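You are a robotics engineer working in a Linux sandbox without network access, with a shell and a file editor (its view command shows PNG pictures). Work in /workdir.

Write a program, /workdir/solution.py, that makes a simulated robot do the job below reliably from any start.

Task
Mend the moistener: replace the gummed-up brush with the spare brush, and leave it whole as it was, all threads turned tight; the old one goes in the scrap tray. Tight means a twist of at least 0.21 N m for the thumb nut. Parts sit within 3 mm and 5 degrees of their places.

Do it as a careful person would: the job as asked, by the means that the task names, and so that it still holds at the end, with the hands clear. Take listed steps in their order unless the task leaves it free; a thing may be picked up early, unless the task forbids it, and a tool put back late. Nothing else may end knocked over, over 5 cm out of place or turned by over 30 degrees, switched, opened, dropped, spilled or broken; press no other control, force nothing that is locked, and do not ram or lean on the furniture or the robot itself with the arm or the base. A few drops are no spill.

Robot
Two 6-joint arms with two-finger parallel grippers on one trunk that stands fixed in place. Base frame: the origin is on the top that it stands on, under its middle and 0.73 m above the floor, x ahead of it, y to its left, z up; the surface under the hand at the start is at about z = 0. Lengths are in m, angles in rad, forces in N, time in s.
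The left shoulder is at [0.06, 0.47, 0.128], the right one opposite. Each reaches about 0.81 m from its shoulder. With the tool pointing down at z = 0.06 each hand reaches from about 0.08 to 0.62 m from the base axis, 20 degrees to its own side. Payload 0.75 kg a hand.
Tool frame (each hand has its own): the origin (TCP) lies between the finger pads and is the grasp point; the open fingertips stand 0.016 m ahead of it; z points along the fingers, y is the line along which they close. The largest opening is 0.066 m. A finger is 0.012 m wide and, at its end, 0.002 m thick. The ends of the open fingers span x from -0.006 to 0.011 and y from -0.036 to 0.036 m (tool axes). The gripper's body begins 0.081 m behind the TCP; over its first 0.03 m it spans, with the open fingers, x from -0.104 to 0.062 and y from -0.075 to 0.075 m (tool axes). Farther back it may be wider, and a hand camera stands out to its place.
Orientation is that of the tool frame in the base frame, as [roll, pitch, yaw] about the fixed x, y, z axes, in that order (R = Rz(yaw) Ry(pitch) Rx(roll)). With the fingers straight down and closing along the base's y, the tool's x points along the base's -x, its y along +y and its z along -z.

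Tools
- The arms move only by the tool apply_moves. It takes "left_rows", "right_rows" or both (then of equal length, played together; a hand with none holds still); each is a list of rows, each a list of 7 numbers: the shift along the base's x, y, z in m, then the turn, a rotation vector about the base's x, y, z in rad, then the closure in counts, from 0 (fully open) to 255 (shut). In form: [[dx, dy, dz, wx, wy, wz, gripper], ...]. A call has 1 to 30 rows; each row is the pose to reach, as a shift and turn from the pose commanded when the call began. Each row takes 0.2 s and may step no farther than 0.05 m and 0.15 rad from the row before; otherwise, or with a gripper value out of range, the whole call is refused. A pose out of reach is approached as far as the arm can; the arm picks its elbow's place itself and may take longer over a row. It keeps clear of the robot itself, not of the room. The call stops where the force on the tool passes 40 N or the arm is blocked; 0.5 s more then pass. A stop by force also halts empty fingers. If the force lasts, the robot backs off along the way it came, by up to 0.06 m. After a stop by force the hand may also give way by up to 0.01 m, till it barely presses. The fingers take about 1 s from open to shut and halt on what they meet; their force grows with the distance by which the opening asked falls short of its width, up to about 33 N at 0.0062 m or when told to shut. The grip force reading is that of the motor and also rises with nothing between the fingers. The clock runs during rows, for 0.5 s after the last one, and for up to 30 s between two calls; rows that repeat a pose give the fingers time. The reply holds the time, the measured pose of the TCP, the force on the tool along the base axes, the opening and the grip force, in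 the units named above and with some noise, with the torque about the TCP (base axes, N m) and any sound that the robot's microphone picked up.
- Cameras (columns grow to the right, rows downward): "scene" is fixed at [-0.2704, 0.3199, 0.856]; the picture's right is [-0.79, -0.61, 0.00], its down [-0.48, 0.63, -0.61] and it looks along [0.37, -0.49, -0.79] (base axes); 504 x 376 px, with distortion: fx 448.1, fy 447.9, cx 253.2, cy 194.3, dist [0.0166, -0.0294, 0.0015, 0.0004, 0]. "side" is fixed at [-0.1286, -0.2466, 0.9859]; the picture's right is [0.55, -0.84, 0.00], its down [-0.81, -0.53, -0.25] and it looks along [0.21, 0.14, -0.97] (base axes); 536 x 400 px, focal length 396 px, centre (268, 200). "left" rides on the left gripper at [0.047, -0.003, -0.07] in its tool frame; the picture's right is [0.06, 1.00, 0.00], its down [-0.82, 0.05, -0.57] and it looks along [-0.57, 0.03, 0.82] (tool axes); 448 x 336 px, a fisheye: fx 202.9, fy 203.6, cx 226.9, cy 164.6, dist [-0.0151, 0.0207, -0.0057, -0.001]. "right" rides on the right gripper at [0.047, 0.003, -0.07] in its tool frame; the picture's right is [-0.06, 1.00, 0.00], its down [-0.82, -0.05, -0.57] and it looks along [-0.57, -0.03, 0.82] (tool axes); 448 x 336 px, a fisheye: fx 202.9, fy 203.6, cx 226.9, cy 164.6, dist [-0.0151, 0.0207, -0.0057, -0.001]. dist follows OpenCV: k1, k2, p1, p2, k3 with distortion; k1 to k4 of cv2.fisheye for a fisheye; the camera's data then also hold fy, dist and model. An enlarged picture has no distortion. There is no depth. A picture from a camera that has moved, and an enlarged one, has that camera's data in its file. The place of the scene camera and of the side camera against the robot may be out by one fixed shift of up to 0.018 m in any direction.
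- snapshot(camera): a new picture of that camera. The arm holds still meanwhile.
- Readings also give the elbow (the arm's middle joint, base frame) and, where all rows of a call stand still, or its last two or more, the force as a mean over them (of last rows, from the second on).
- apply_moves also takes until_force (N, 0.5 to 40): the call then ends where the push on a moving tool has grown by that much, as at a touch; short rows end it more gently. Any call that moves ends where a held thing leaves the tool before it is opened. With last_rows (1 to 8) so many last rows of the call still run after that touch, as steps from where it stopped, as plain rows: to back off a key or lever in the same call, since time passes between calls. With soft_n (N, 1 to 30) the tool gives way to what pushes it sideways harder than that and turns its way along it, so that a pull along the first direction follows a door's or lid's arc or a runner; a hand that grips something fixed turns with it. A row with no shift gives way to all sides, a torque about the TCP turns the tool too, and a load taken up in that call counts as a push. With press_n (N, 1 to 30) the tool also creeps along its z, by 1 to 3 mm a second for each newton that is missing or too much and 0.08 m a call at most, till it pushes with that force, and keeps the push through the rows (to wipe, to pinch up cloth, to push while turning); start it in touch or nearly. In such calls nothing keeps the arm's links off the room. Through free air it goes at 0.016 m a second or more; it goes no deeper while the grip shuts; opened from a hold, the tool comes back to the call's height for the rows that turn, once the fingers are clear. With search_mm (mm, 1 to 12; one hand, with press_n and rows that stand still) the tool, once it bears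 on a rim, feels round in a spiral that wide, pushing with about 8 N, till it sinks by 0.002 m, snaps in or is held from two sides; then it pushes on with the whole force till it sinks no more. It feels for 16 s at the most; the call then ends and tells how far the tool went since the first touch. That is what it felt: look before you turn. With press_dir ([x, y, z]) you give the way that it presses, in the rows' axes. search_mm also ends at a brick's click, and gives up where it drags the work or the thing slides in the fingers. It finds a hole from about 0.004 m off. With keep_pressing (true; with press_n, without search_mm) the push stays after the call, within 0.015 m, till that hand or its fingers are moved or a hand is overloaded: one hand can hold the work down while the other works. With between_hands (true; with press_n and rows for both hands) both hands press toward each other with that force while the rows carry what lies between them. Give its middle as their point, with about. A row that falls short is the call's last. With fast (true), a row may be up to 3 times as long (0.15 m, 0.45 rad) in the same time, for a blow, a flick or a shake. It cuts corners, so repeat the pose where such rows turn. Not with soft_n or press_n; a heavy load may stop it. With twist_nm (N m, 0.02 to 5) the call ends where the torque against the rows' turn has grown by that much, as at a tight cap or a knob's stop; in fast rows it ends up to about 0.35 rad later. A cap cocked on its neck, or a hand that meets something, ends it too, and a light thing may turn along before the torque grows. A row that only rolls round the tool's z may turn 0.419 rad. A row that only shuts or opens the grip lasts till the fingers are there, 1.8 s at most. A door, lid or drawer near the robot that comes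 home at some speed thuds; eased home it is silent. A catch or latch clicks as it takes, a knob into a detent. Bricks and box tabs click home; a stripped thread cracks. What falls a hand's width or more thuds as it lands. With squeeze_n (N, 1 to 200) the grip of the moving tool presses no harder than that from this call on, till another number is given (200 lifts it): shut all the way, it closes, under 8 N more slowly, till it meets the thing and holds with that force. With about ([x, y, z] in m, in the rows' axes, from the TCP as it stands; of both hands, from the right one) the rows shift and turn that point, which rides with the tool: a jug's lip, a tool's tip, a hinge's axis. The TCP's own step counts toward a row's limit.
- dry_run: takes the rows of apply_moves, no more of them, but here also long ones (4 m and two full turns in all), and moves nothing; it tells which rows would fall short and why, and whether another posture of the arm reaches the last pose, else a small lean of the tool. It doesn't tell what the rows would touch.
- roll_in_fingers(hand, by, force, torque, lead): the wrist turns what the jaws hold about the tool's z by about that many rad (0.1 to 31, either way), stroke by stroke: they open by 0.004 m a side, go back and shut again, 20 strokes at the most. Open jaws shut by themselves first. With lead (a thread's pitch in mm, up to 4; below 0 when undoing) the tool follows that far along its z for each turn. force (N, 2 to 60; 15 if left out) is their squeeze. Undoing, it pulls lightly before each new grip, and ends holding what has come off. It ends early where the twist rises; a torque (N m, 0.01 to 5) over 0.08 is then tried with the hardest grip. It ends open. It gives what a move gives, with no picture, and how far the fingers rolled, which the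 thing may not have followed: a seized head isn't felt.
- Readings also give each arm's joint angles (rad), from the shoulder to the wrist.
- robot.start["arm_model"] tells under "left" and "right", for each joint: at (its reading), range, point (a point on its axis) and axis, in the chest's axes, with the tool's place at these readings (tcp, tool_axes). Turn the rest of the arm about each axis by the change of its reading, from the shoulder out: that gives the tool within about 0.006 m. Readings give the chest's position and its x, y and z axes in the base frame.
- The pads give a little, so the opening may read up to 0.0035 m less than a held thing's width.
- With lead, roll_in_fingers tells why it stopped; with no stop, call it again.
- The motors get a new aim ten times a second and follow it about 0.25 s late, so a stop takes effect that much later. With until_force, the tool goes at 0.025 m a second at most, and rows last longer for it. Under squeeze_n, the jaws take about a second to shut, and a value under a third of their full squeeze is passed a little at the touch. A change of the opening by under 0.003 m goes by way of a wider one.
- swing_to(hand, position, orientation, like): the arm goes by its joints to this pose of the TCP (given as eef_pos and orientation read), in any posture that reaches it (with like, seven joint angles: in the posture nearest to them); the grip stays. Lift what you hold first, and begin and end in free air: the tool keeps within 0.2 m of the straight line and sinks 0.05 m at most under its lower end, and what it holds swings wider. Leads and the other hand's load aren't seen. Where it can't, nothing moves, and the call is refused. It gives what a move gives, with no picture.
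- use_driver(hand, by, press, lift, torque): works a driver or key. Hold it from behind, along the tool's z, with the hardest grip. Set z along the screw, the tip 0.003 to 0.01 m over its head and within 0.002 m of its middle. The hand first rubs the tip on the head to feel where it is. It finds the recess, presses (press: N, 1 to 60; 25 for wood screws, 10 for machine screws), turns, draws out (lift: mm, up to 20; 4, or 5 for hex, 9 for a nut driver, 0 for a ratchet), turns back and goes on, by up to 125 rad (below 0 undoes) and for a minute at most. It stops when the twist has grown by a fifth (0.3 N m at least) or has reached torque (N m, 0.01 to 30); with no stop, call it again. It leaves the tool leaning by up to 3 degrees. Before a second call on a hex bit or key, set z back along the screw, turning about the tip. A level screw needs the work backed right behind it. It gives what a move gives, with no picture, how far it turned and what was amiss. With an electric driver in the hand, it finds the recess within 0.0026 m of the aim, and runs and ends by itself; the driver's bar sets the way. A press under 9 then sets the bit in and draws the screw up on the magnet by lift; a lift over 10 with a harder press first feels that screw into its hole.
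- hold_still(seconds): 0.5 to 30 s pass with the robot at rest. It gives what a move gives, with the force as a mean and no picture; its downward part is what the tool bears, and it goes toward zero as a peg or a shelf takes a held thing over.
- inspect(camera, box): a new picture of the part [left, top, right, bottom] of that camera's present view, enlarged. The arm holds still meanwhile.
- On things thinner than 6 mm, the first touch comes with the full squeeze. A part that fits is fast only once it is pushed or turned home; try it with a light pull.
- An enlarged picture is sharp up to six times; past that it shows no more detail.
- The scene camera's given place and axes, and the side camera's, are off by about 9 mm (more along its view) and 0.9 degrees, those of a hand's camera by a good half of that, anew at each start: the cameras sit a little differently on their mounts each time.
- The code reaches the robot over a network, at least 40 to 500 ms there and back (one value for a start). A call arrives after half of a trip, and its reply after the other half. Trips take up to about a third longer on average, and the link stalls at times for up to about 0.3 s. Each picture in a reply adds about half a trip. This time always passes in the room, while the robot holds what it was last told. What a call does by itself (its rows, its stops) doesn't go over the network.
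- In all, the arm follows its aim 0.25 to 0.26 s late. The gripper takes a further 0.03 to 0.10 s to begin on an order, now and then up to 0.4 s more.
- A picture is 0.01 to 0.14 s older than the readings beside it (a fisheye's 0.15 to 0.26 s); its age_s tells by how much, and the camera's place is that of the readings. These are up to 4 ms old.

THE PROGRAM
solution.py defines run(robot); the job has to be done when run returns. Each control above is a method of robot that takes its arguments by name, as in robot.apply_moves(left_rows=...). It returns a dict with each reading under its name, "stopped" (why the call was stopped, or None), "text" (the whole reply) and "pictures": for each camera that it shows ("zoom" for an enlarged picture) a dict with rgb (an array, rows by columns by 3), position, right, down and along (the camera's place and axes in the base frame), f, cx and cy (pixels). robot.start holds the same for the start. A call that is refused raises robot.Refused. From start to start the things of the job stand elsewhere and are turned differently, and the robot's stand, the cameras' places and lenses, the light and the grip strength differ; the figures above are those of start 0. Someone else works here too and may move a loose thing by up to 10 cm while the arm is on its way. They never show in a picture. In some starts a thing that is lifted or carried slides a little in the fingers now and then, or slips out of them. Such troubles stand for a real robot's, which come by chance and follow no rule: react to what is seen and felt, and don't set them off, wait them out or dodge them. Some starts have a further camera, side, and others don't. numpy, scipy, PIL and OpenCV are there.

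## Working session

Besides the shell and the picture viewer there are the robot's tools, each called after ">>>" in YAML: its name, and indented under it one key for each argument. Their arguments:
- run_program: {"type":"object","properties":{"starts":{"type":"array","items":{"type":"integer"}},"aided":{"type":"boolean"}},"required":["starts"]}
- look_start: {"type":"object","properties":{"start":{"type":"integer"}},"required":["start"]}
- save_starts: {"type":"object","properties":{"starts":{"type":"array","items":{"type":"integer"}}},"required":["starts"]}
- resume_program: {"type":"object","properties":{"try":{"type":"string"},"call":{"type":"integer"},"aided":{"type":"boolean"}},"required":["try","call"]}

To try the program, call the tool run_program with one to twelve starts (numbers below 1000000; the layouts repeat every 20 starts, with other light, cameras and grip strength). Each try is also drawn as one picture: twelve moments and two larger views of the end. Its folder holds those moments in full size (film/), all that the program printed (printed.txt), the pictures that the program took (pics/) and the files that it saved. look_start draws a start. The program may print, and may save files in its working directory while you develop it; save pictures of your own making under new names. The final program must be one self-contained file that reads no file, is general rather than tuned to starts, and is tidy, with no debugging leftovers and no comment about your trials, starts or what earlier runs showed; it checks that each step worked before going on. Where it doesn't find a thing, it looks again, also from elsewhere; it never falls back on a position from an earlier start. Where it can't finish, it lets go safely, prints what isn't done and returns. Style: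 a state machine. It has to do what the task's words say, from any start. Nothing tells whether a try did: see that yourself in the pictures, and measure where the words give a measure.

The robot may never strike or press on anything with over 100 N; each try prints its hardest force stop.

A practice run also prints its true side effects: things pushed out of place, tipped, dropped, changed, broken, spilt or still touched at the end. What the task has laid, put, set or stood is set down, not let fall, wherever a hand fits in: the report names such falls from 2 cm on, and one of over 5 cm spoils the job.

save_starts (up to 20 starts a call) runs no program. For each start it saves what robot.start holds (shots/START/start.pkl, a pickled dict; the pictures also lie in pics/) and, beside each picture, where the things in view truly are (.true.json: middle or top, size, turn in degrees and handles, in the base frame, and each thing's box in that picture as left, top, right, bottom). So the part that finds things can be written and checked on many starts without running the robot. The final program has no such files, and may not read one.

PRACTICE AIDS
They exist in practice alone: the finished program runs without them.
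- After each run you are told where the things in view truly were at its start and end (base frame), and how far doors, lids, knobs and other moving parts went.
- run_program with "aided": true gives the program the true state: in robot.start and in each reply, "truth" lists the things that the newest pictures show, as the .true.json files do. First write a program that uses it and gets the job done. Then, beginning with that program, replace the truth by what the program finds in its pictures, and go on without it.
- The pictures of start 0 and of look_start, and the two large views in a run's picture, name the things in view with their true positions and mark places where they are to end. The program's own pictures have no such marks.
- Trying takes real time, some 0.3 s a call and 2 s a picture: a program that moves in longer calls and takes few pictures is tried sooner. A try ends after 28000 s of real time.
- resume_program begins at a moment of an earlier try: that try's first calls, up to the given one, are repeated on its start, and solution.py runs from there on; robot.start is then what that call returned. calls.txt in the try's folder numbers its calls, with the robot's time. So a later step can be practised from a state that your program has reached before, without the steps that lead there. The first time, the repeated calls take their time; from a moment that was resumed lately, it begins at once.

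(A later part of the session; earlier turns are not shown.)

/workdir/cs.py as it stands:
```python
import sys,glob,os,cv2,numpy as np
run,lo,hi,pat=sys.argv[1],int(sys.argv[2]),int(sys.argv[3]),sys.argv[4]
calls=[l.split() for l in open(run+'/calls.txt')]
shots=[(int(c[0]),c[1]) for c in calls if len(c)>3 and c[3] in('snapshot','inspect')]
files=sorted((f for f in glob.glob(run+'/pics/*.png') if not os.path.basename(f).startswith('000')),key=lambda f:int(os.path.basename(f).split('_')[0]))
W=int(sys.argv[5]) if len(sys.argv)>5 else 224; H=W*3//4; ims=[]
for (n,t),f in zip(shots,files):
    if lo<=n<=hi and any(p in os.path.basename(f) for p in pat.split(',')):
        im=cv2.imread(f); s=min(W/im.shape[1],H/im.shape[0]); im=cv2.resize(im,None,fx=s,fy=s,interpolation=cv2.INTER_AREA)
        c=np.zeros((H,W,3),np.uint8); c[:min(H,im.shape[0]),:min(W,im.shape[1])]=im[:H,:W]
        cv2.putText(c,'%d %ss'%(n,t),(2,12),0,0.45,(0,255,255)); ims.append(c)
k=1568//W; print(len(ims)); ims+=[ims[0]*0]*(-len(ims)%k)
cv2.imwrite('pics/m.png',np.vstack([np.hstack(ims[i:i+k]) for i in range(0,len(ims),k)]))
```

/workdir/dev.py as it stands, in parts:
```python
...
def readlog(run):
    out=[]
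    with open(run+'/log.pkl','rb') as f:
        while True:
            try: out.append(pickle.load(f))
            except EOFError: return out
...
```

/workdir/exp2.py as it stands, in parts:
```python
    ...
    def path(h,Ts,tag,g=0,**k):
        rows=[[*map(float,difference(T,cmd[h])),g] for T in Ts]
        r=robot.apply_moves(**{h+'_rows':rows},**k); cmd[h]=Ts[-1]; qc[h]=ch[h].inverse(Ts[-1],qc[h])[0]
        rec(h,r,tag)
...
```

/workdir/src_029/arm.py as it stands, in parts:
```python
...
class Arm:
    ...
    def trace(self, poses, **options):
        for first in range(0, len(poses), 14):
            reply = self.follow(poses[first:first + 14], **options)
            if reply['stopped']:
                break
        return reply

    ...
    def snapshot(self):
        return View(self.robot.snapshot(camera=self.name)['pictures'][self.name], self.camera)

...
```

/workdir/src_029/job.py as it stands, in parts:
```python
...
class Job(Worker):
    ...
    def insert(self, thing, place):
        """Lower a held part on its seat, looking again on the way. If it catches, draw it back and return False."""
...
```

View /workdir/pics/m.png

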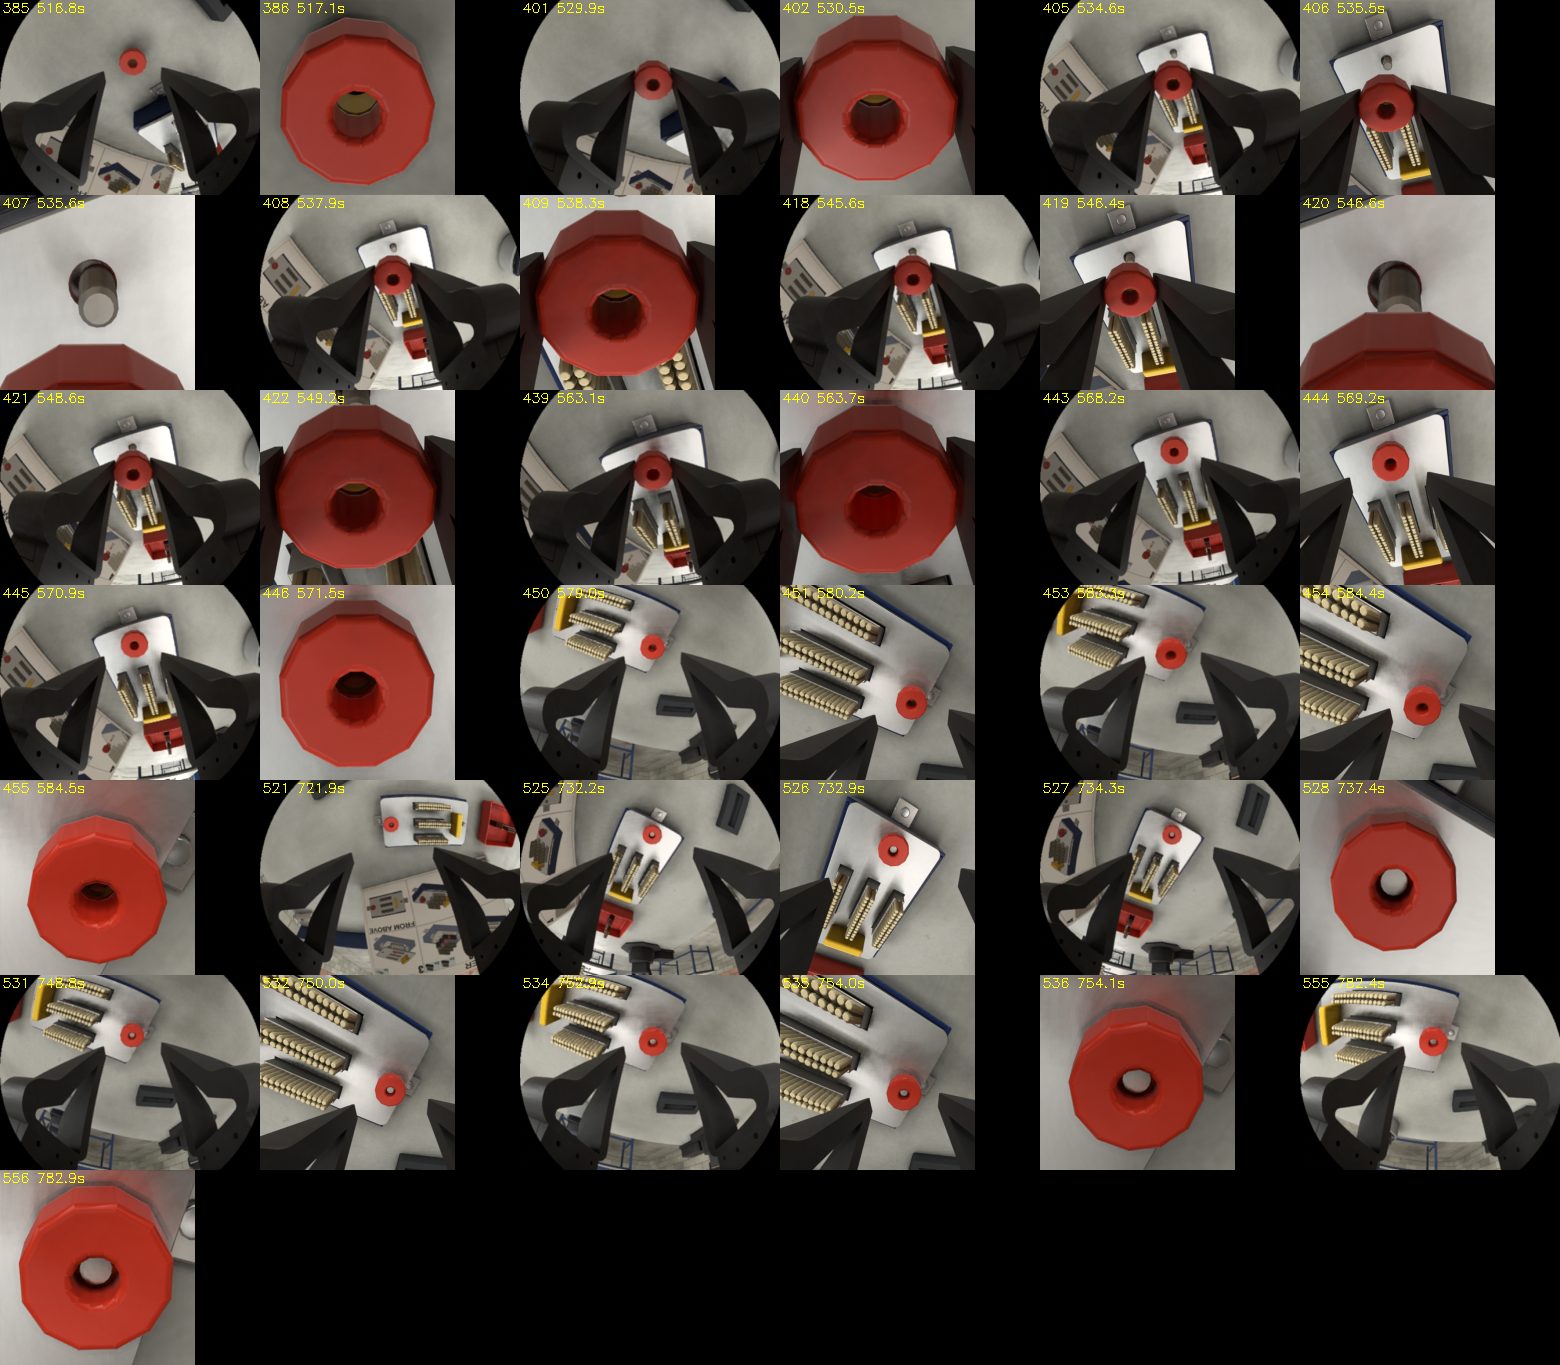

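```bash
cd /workdir && awk 'NR>=456 && NR<=522 {printf "%s:%.1f%s ", $1,$2-p,($4=="apply_moves"?"":substr($4,1,2))} {p=$2}' runs/029_start107/calls.txt; echo; echo; cat jt.py; python3 - <<'EOF'
import sys; sys.path.insert(0,'/workdir')
from dev import *
import glob
for run in sorted(glob.glob('/workdir/runs/0[23][0128]_*')):
    try: L=readlog(run)
    except Exception as e: continue
    fs=[]
    for i,(nm,k,r) in enumerate(L):
        if k.get('twist_nm')==0.12:
            a='left' if 'left_rows' in k else 'right'
            fs.append(r[a+'_force'])
    if fs:
        fs=np.array(fs); print(run[-12:], 'max lateral %.0f'%np.linalg.norm(fs[:,:2],axis=1).max(), 'z %.0f..%.0f'%(fs[:,2].min(),fs[:,2].max()), end=' | ')
EOF
```

```text
456:2.5 457:2.0 458:4.6 459:2.0 460:3.6 461:0.9 462:0.8 463:0.8 464:1.8 465:3.8 466:1.4 467:3.6 468:0.9 469:0.8 470:1.6 471:4.6 472:1.9 473:3.6 474:1.0 475:0.8 476:0.8 477:2.3 478:5.4 479:1.9 480:3.6 481:0.9 482:0.8 483:0.8 484:0.8 485:1.8 486:3.8 487:1.5 488:3.6 489:1.0 490:1.0 491:0.8 492:1.6 493:3.8 494:1.9 495:3.6 496:0.9 497:0.8 498:0.8 499:0.8 500:1.8 501:4.3 502:1.9 503:3.6 504:1.1 505:0.8 506:1.6 507:4.3 508:2.4 509:2.0 510:1.8 511:1.8 512:1.7 513:3.4 514:1.2 515:1.4 516:1.3 517:5.9 518:3.5 519:1.2 520:2.3 521:0.1sn 522:7.4 

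import sys,numpy as np
from dev import readlog
L=readlog(sys.argv[1]); name=sys.argv[2]
for i in range(int(sys.argv[3]),int(sys.argv[4])):
    x=L[i]; r=x[2]
    if x[0]=='snapshot':
        t=[t for t in r['truth'] if t['name'].startswith(name)]
        if t: print(i,'   truth',t[0]['centre'],t[0]['yaw'],t[0]['tilt'])
    if x[0]!='apply_moves': continue
    a='right' if 'right_rows' in x[1] else 'left'
    odd=[l[60:150] for l in r['text'].split('\n') if 'short' in l]
    print(i,len(x[1][a+'_rows']),np.round(r[a+'_eef_pos'],3),np.round(r[a+'_joint angles'],2)[[0,1,3,4,5,6]],np.round(r[a+'_force'],0),r['stopped'] or '',odd or '')
s/020_start0 max lateral 7 z -1..5 | /020_start11 max lateral 12 z -2..5 | s/020_start2 max lateral 16 z -3..2 | s/020_start3 max lateral 11 z -5..6 | s/020_start4 max lateral 12 z -1..6 | s/020_start5 max lateral 9 z -0..10 | s/020_start7 max lateral 9 z -2..6 | s/020_start9 max lateral 10 z -2..10 | /021_start20 max lateral 12 z -4..6 | /021_start22 max lateral 9 z -7..4 | /021_start23 max lateral 11 z -5..2 | /021_start24 max lateral 11 z -1..9 | /021_start25 max lateral 13 z -1..8 | /021_start26 max lateral 10 z -7..2 | /021_start27 max lateral 12 z -7..7 | /021_start29 max lateral 6 z -0..11 | /021_start30 max lateral 8 z -1..8 | /021_start31 max lateral 16 z -2..8 | /022_start32 max lateral 16 z -3..5 | /022_start33 max lateral 15 z -0..11 | /022_start34 max lateral 13 z -8..10 | /022_start36 max lateral 14 z -0..6 | /022_start39 max lateral 13 z -0..8 | /022_start41 max lateral 11 z -2..6 | /022_start42 max lateral 12 z -0..6 | /022_start45 max lateral 15 z -5..4 | /028_start40 max lateral 8 z -2..6 | /028_start43 max lateral 6 z -4..6 | /028_start44 max lateral 9 z 0..11 | /028_start46 max lateral 10 z -1..10 | /028_start52 max lateral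 15 z -2..8 | /028_start55 max lateral 12 z -3..6 | /028_start57 max lateral 13 z -2..6 | /028_start58 max lateral 15 z -7..6 | /028_start61 max lateral 10 z -1..5 | /028_start62 max lateral 14 z -5..7 | /028_start65 max lateral 11 z -1..6 | /028_start68 max lateral 6 z -1..8 | 030_start101 max lateral 4 z -2..5 | 030_start102 max lateral 15 z -1..4 | 030_start103 max lateral 10 z -2..11 | 030_start104 max lateral 12 z -0..11 | 030_start105 max lateral 7 z -6..6 | 030_start107 max lateral 13 z -2..3 | 
```

```bash
cd /workdir && cat > solution.py <<'EOF'
def run(robot):
    s = robot.start
    print('stopped', s.get('stopped'))
    for k in ('t', 'right_eef_pos', 'right_orientation', 'right_force', 'right_moment', 'right_gripper_width', 'right_joint angles'):
        print(k, s.get(k), end='; ')
    print([l for l in s['text'].split('\n') if ':' not in l[:25]][:4])
    r = robot.snapshot(camera='right')
    print([(t['centre'], t['yaw'], t['tilt']) for t in r['truth'] if t['name'] == 'thumb nut'])
    robot.inspect(camera='right', box=[150, 60, 300, 200])
    robot.snapshot(camera='scene')
EOF
```

```text
(no output)
```

>>> resume_program:
  try: "029_start107"
  call: 509
  aided: true

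```text
start 107: the program ran to its end; ended at 697 s after 3 calls; force stops 1, the hardest at 62 N; side effects: none; picture: runs/031_start107/film.png
truly, at the start (base frame, m): clean brush middle [0.258, 0.0, 0.044], turned -90.0 degrees; spare brush middle [0.17, -0.204, 0.042], turned -73.0 degrees; clean brush middle [0.322, 0.0, 0.044], turned -90.0 degrees; keeper plate middle [0.29, 0.0, 0.056], turned -90.0 degrees; thumb nut middle [0.29, -0.076, 0.055], turned -90.0 degrees; gummed-up brush middle [0.29, 0.0, 0.044], turned -90.0 degrees; wet scrap top [0.28, 0.24, 0.004], turned -90.0 degrees; brush stand middle [0.17, -0.204, 0.01], turned -73.0 degrees; leaflet middle [0.529, 0.041, 0.133], turned -76.0 degrees; scrap tray middle [0.28, 0.24, 0.02], turned -90.0 degrees
truly, at the end (base frame, m): clean brush middle [0.258, 0.0, 0.044], turned -90.0 degrees; spare brush middle [0.29, 0.0, 0.044], turned -90.0 degrees; clean brush middle [0.322, 0.0, 0.044], turned -90.0 degrees; keeper plate middle [0.29, -0.001, 0.056], turned -90.0 degrees; thumb nut middle [0.29, -0.076, 0.055], turned -53.0 degrees; gummed-up brush middle [0.279, 0.24, 0.04], turned -90.0 degrees; wet scrap top [0.28, 0.24, 0.004], turned -90.0 degrees; brush stand middle [0.169, -0.204, 0.01], turned -73.0 degrees; scrap tray middle [0.28, 0.24, 0.02], turned -90.0 degrees; leaflet middle [0.529, 0.041, 0.133], turned -76.0 degrees
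stopped stopped in row 7 (right hand): the force on the tool passed its limit at 62 N (the readings are from after the stop); the commanded pose is now the measured one
t 696.3; right_eef_pos [0.2632, -0.0849, 0.0704]; right_orientation [-3.14, -0.082, -2.199]; right_force [-2.8, -4.6, -0.7]; right_moment [-0.18, 0.15, 0.03]; right_gripper_width 0.0413; right_joint angles [1.08, 0.405, 0.0, 1.545, 0.01, 1.274, 0.134]; ["right joints allow a turn about the tool's z of: [2.793, -3.142]", 'stopped in row 7 (right hand): the force on the tool passed its limit at 62 N (the readings are from after the stop); the commanded pose is now the measured one']
[([0.29, -0.076, 0.055], -53.0, 0)]
```

>>> resume_program:
  try: "029_start104"
  call: 574
  aided: true

```text
start 104: the program ran to its end; ended at 705 s after 3 calls; force stops 0; side effects: wet nut is still touched; picture: runs/032_start104/film.png
truly, at the start (base frame, m): clean brush middle [0.258, -0.1, 0.044], turned -90.0 degrees; spare brush middle [0.192, -0.26, 0.042], turned -59.0 degrees; clean brush middle [0.322, -0.1, 0.044], turned -90.0 degrees; keeper plate middle [0.29, -0.1, 0.056], turned -90.0 degrees; thumb nut middle [0.29, -0.176, 0.055], turned -90.0 degrees; gummed-up brush middle [0.29, -0.1, 0.044], turned -90.0 degrees; wet scrap top [0.28, 0.14, 0.004], turned -90.0 degrees; scrap tray middle [0.28, 0.14, 0.02], turned -90.0 degrees; brush stand middle [0.192, -0.26, 0.01], turned -59.0 degrees; leaflet middle [0.615, 0.005, 0.133], turned -81.0 degrees
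truly, at the end (base frame, m): clean brush middle [0.258, -0.1, 0.044], turned -90.0 degrees; spare brush middle [0.29, -0.1, 0.044], turned -90.0 degrees; clean brush middle [0.322, -0.1, 0.044], turned -90.0 degrees; keeper plate middle [0.291, -0.099, 0.056], turned -90.0 degrees; thumb nut middle [0.288, -0.191, 0.057], turned -45.0 degrees; gummed-up brush middle [0.281, 0.131, 0.04], turned -90.0 degrees; wet scrap top [0.28, 0.14, 0.004], turned -90.0 degrees; brush stand middle [0.192, -0.26, 0.01], turned -59.0 degrees; scrap tray middle [0.28, 0.14, 0.02], turned -90.0 degrees; leaflet middle [0.615, 0.005, 0.133], turned -81.0 degrees
stopped None
t 703.9; right_eef_pos [0.2895, -0.1985, 0.0688]; right_orientation [3.074, 0.225, -2.377]; right_force [-0.3, -6.6, 13.7]; right_moment [0.27, -0.03, -0.06]; right_gripper_width 0.0265; right_joint angles [0.84, 0.0, 0.0, 2.154, 0.075, 0.761, 0.019]; ['5.32 times; it has an f, cx and cy of its own']
[([0.288, -0.191, 0.057], -45.0, 17)]
```

```bash
cd /workdir && python3 cs.py runs/029_start104 581 735 right 390; grep -h inserted runs/02[128]_*/trace.txt runs/030_*/trace.txt | python3 -c "
import sys,re,numpy as np
A=np.array([[float(x) for x in re.findall(r'-?\d+\.?\d*',l.split('inserted')[1])] for l in sys.stdin])
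ok=A[A[:,2]<6.5]; bad=A[A[:,2]>=6.5]
for n,a in (('ok',ok),('bad',bad)):
    print(n,len(a),'lateral',np.percentile(np.hypot(a[:,0],a[:,1]),[50,90,99,100]).round(1),'z',np.percentile(a[:,2],[0,1,50,99,100]).round(1),'tilt',np.percentile(np.hypot(a[:,3],a[:,4]),[50,90,99,100]).round(0))
print(ok[np.argsort(-np.hypot(ok[:,0],ok[:,1]))[:6]])
"
```

```text
27
ok 114 lateral [1.1 2.1 2.5 2.6] z [-3.4 -3.2 -0.4  2.3  5.6] tilt [11. 23. 83. 89.]
bad 67 lateral [ 2.1  6.4 16.2 20.6] z [ 7.2  7.2 17.7 85.5 92.8] tilt [ 22.  63. 113. 139.]
[[  0.7   2.5  -2.4  20.3  -5.2  -2.5]
 [  1.3  -2.2  -2.1  -3.2   1.8  -1. ]
 [  1.2   2.2  -0.7  16.6  -7.9  -0.9]
 [  1.7   1.8  -0.6   0.7 -10.4  -1.6]
 [  1.1   2.1  -2.8  16.5  -6.2   1.3]
 [  0.2   2.3  -1.6   3.4  -0.6  -2.3]]
```

View /workdir/pics/m.png

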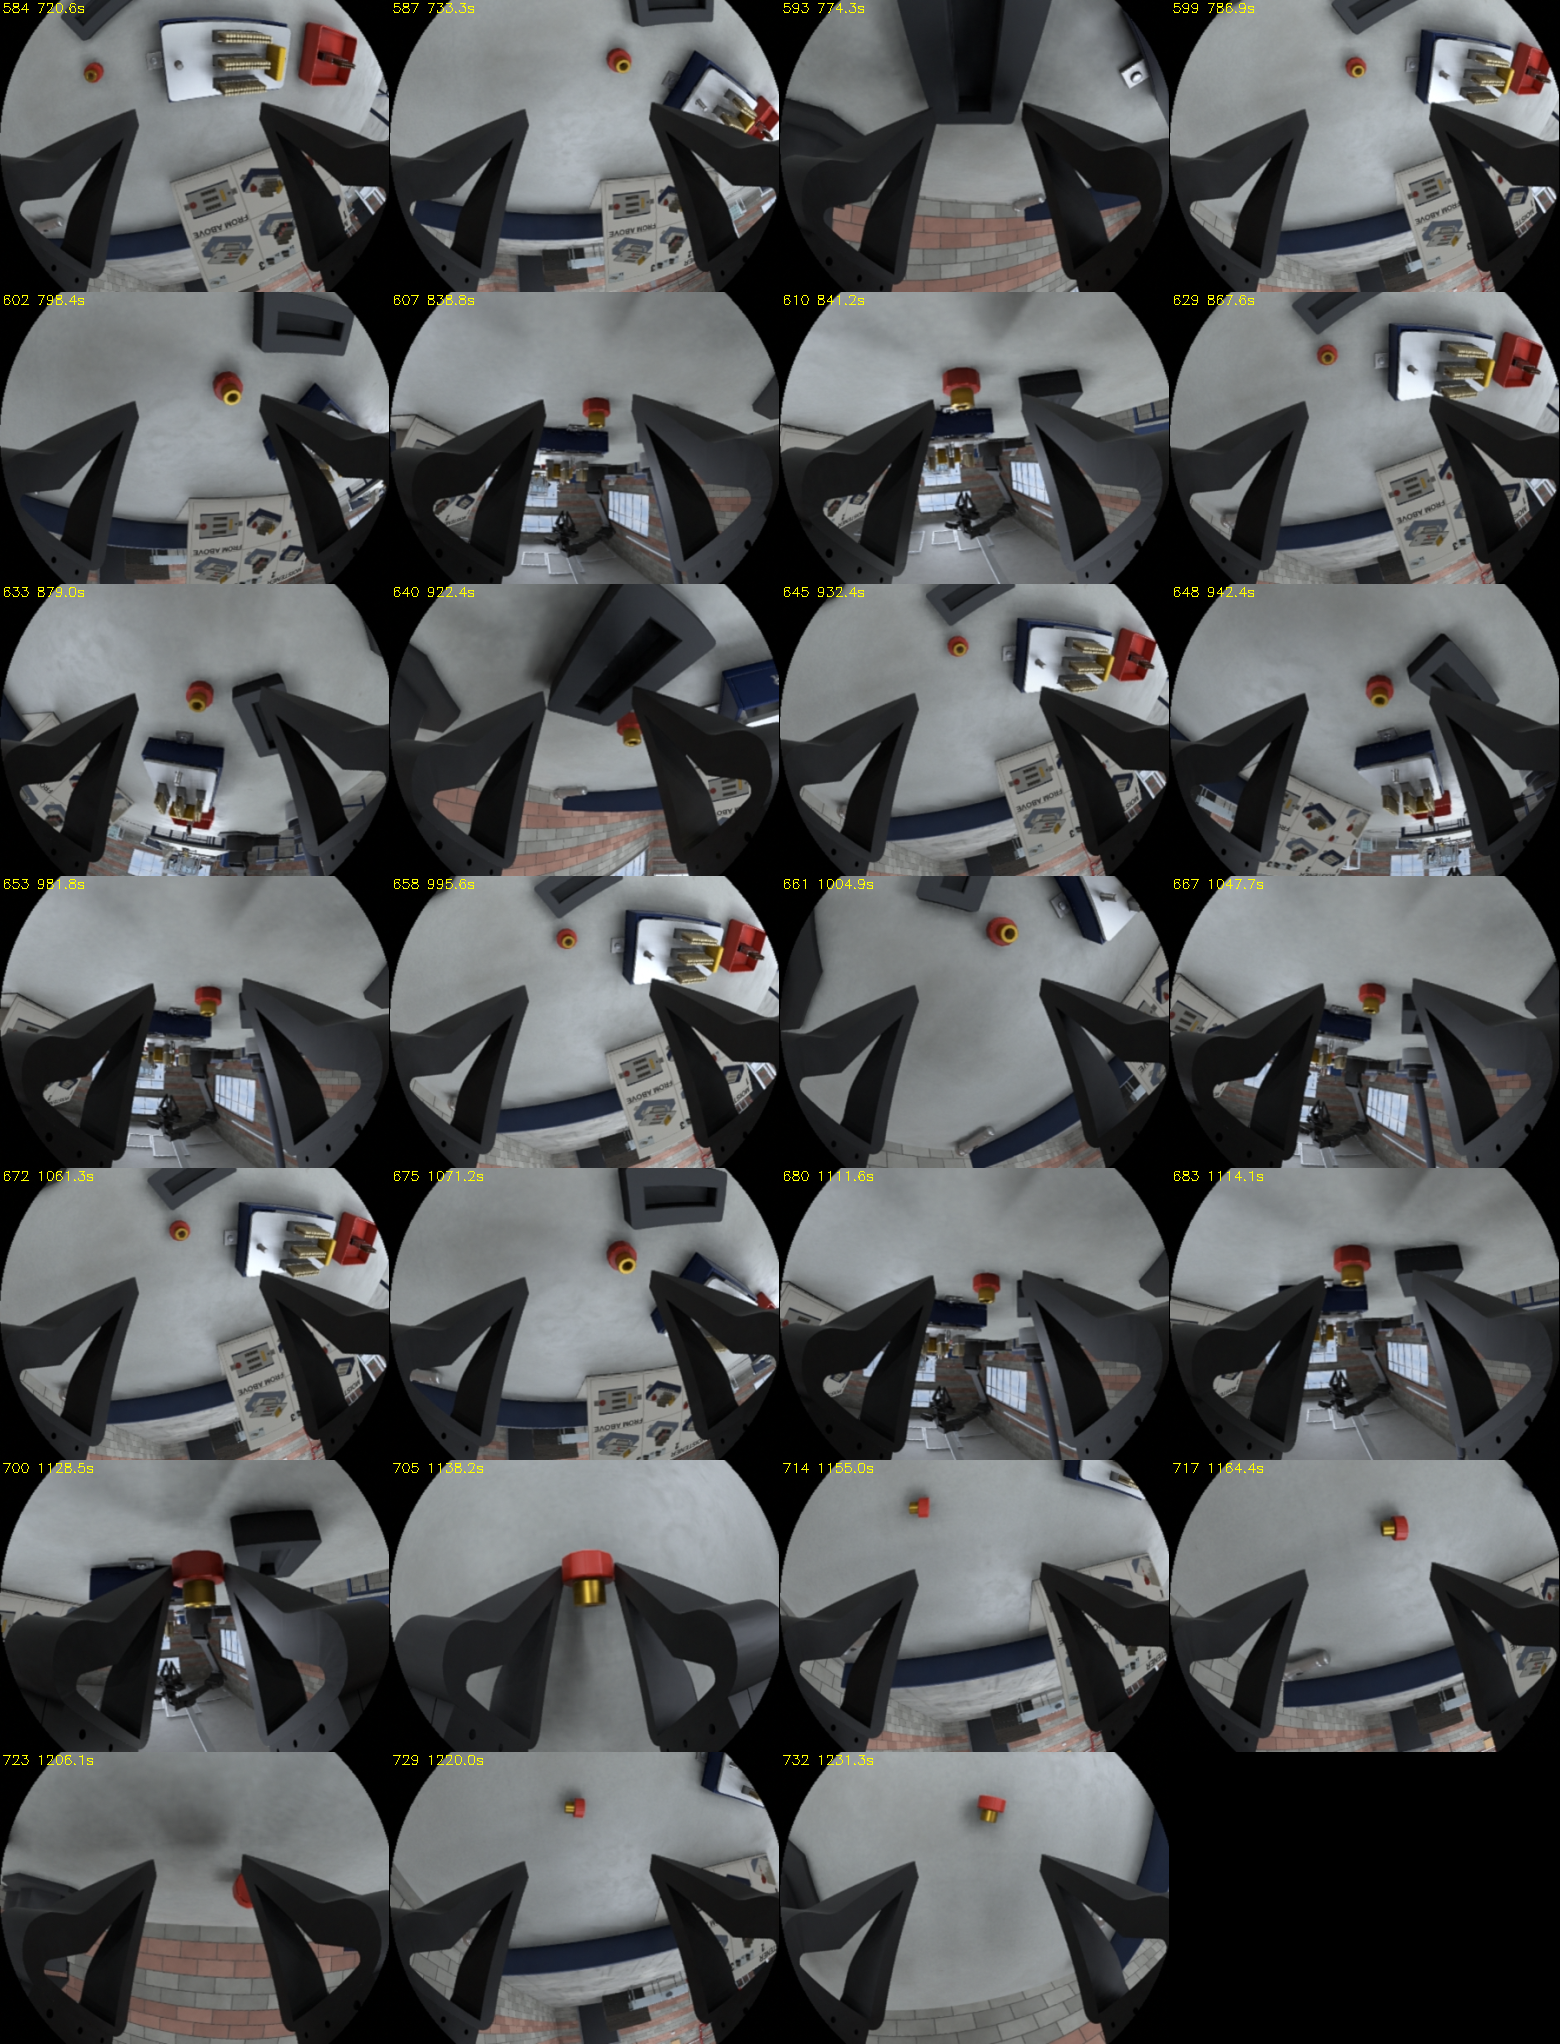

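```bash
cd /workdir && python3 - <<'EOF'
import glob,re,numpy as np
rows=[]
for f in sorted(glob.glob('runs/02[128]_*/trace.txt')+glob.glob('runs/030_*/trace.txt')):
    seq=[]; state=''
    for l in open(f):
        w=l.split()
        if len(w)>2 and w[1]=='==': state=w[2]
        if len(w)>1 and w[1]=='feel':
            v=[float(x) for x in re.findall(r'-?\d+\.?\d*(?:e-?\d+)?',l.split('feel')[1].split('stopped')[0])]
            seq.append((int(w[0]),v[0],np.linalg.norm(v[2:5]),v[7]))
        elif seq:
            rows.append((f[5:-10],state,seq)); seq=[]
m=np.array([max([s[2] for s in seq[2:]],default=0) for _,_,seq in rows])
print(len(m),np.percentile(m,[50,90,95,99]).round(1))
for k in np.argsort(-m)[:16]:
    f,state,seq=rows[k]; print(f,state,seq[0][0],' '.join('%.0f/%.0f/%.0f'%s[1:] for s in seq[-7:]))
EOF
```

```text
1113 [1.1 2.6 3.2 5.3]
022_start42 seat_spare 445 34/13/2 23/11/-4 15/8/2 -1/13/2
021_start25 seat_spare 417 38/2/-5 41/2/1 42/8/0
021_start25 seat_spare 396 36/4/2 40/6/-2 32/7/2 27/6/8 21/4/13 18/3/15 18/3/21
021_start25 seat_spare 471 38/0/1 32/1/4 32/1/6 31/3/8 31/6/12
030_start102 seat_plate 402 8/2/-9 1/3/-9 2/6/-3 -4/0/-10
021_start25 seat_spare 372 11/19/-4 6/15/3 -3/6/2
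022_start48 seat_plate 886 22/2/2 21/1/0 20/0/1 16/6/2 14/2/6 13/2/18
022_start34 scrap_gummed-up 299 33/2/-0 29/2/2 25/2/3 22/3/6 21/5/12 20/6/16
022_start34 park_plate 164 34/2/1 31/1/2 27/5/3 25/5/3 20/0/7 19/1/24
021_start29 scrap_gummed-up 196 23/1/4 19/1/4 12/1/1 8/1/2 3/1/-0 4/5/3 1/4/1
021_start28 search_spare 361 30/2/5 26/1/7 25/1/12 22/4/11 21/5/15 19/5/14 19/5/16
030_start107 seat_spare 294 11/1/-5 10/3/2 4/5/4 0/0/5
021_start25 park_spare 521 35/2/0 30/1/3 28/1/4 23/1/5 23/1/7 22/5/12
021_start25 seat_spare 434 39/2/-2 31/1/2 23/2/3 21/0/-2 21/0/4 12/3/1 19/5/-2
030_start103 seat_nut 411 16/1/-1 11/1/2 11/1/4 7/5/4 -1/1/4
030_start105 seat_spare 412 28/0/3 23/0/3 14/1/4 13/1/0 12/1/2 9/5/4 -3/0/3
```

>>> resume_program:
  try: "029_start107"
  call: 507
  aided: true

```text
start 107: the program ran to its end; ended at 692 s after 3 calls; force stops 0; side effects: wet nut is still touched; picture: runs/033_start107/film.png
truly, at the start (base frame, m): clean brush middle [0.258, 0.0, 0.044], turned -90.0 degrees; spare brush middle [0.17, -0.204, 0.042], turned -73.0 degrees; clean brush middle [0.322, 0.0, 0.044], turned -90.0 degrees; keeper plate middle [0.29, 0.0, 0.056], turned -90.0 degrees; thumb nut middle [0.29, -0.076, 0.055], turned -90.0 degrees; gummed-up brush middle [0.29, 0.0, 0.044], turned -90.0 degrees; wet scrap top [0.28, 0.24, 0.004], turned -90.0 degrees; brush stand middle [0.17, -0.204, 0.01], turned -73.0 degrees; leaflet middle [0.529, 0.041, 0.133], turned -76.0 degrees; scrap tray middle [0.28, 0.24, 0.02], turned -90.0 degrees
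truly, at the end (base frame, m): clean brush middle [0.258, 0.0, 0.044], turned -90.0 degrees; spare brush middle [0.29, 0.0, 0.044], turned -90.0 degrees; clean brush middle [0.322, 0.0, 0.044], turned -90.0 degrees; keeper plate middle [0.29, -0.001, 0.056], turned -90.0 degrees; thumb nut middle [0.29, -0.076, 0.055], turned -53.0 degrees; gummed-up brush middle [0.279, 0.24, 0.04], turned -90.0 degrees; wet scrap top [0.28, 0.24, 0.004], turned -90.0 degrees; brush stand middle [0.169, -0.204, 0.01], turned -73.0 degrees; scrap tray middle [0.28, 0.24, 0.02], turned -90.0 degrees; leaflet middle [0.529, 0.041, 0.133], turned -76.0 degrees
stopped stopped in row 15 (right hand): the torque grew by the amount asked; the commanded pose is now the measured one
t 691.9; right_eef_pos [0.278, -0.0695, 0.0695]; right_orientation [-3.129, -0.007, 2.395]; right_force [0.6, 1.1, -1.9]; right_moment [0.32, -0.14, 0.05]; right_gripper_width 0.0183; right_joint angles [1.068, 0.426, 0.0, 1.511, 0.01, 1.213, 1.812]; ["right joints allow a turn about the tool's z of: [1.222, -4.712]", 'stopped in row 15 (right hand): the torque grew by the amount asked; the commanded pose is now the measured one']
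[([0.29, -0.076, 0.055], -53.0, 0)]
```

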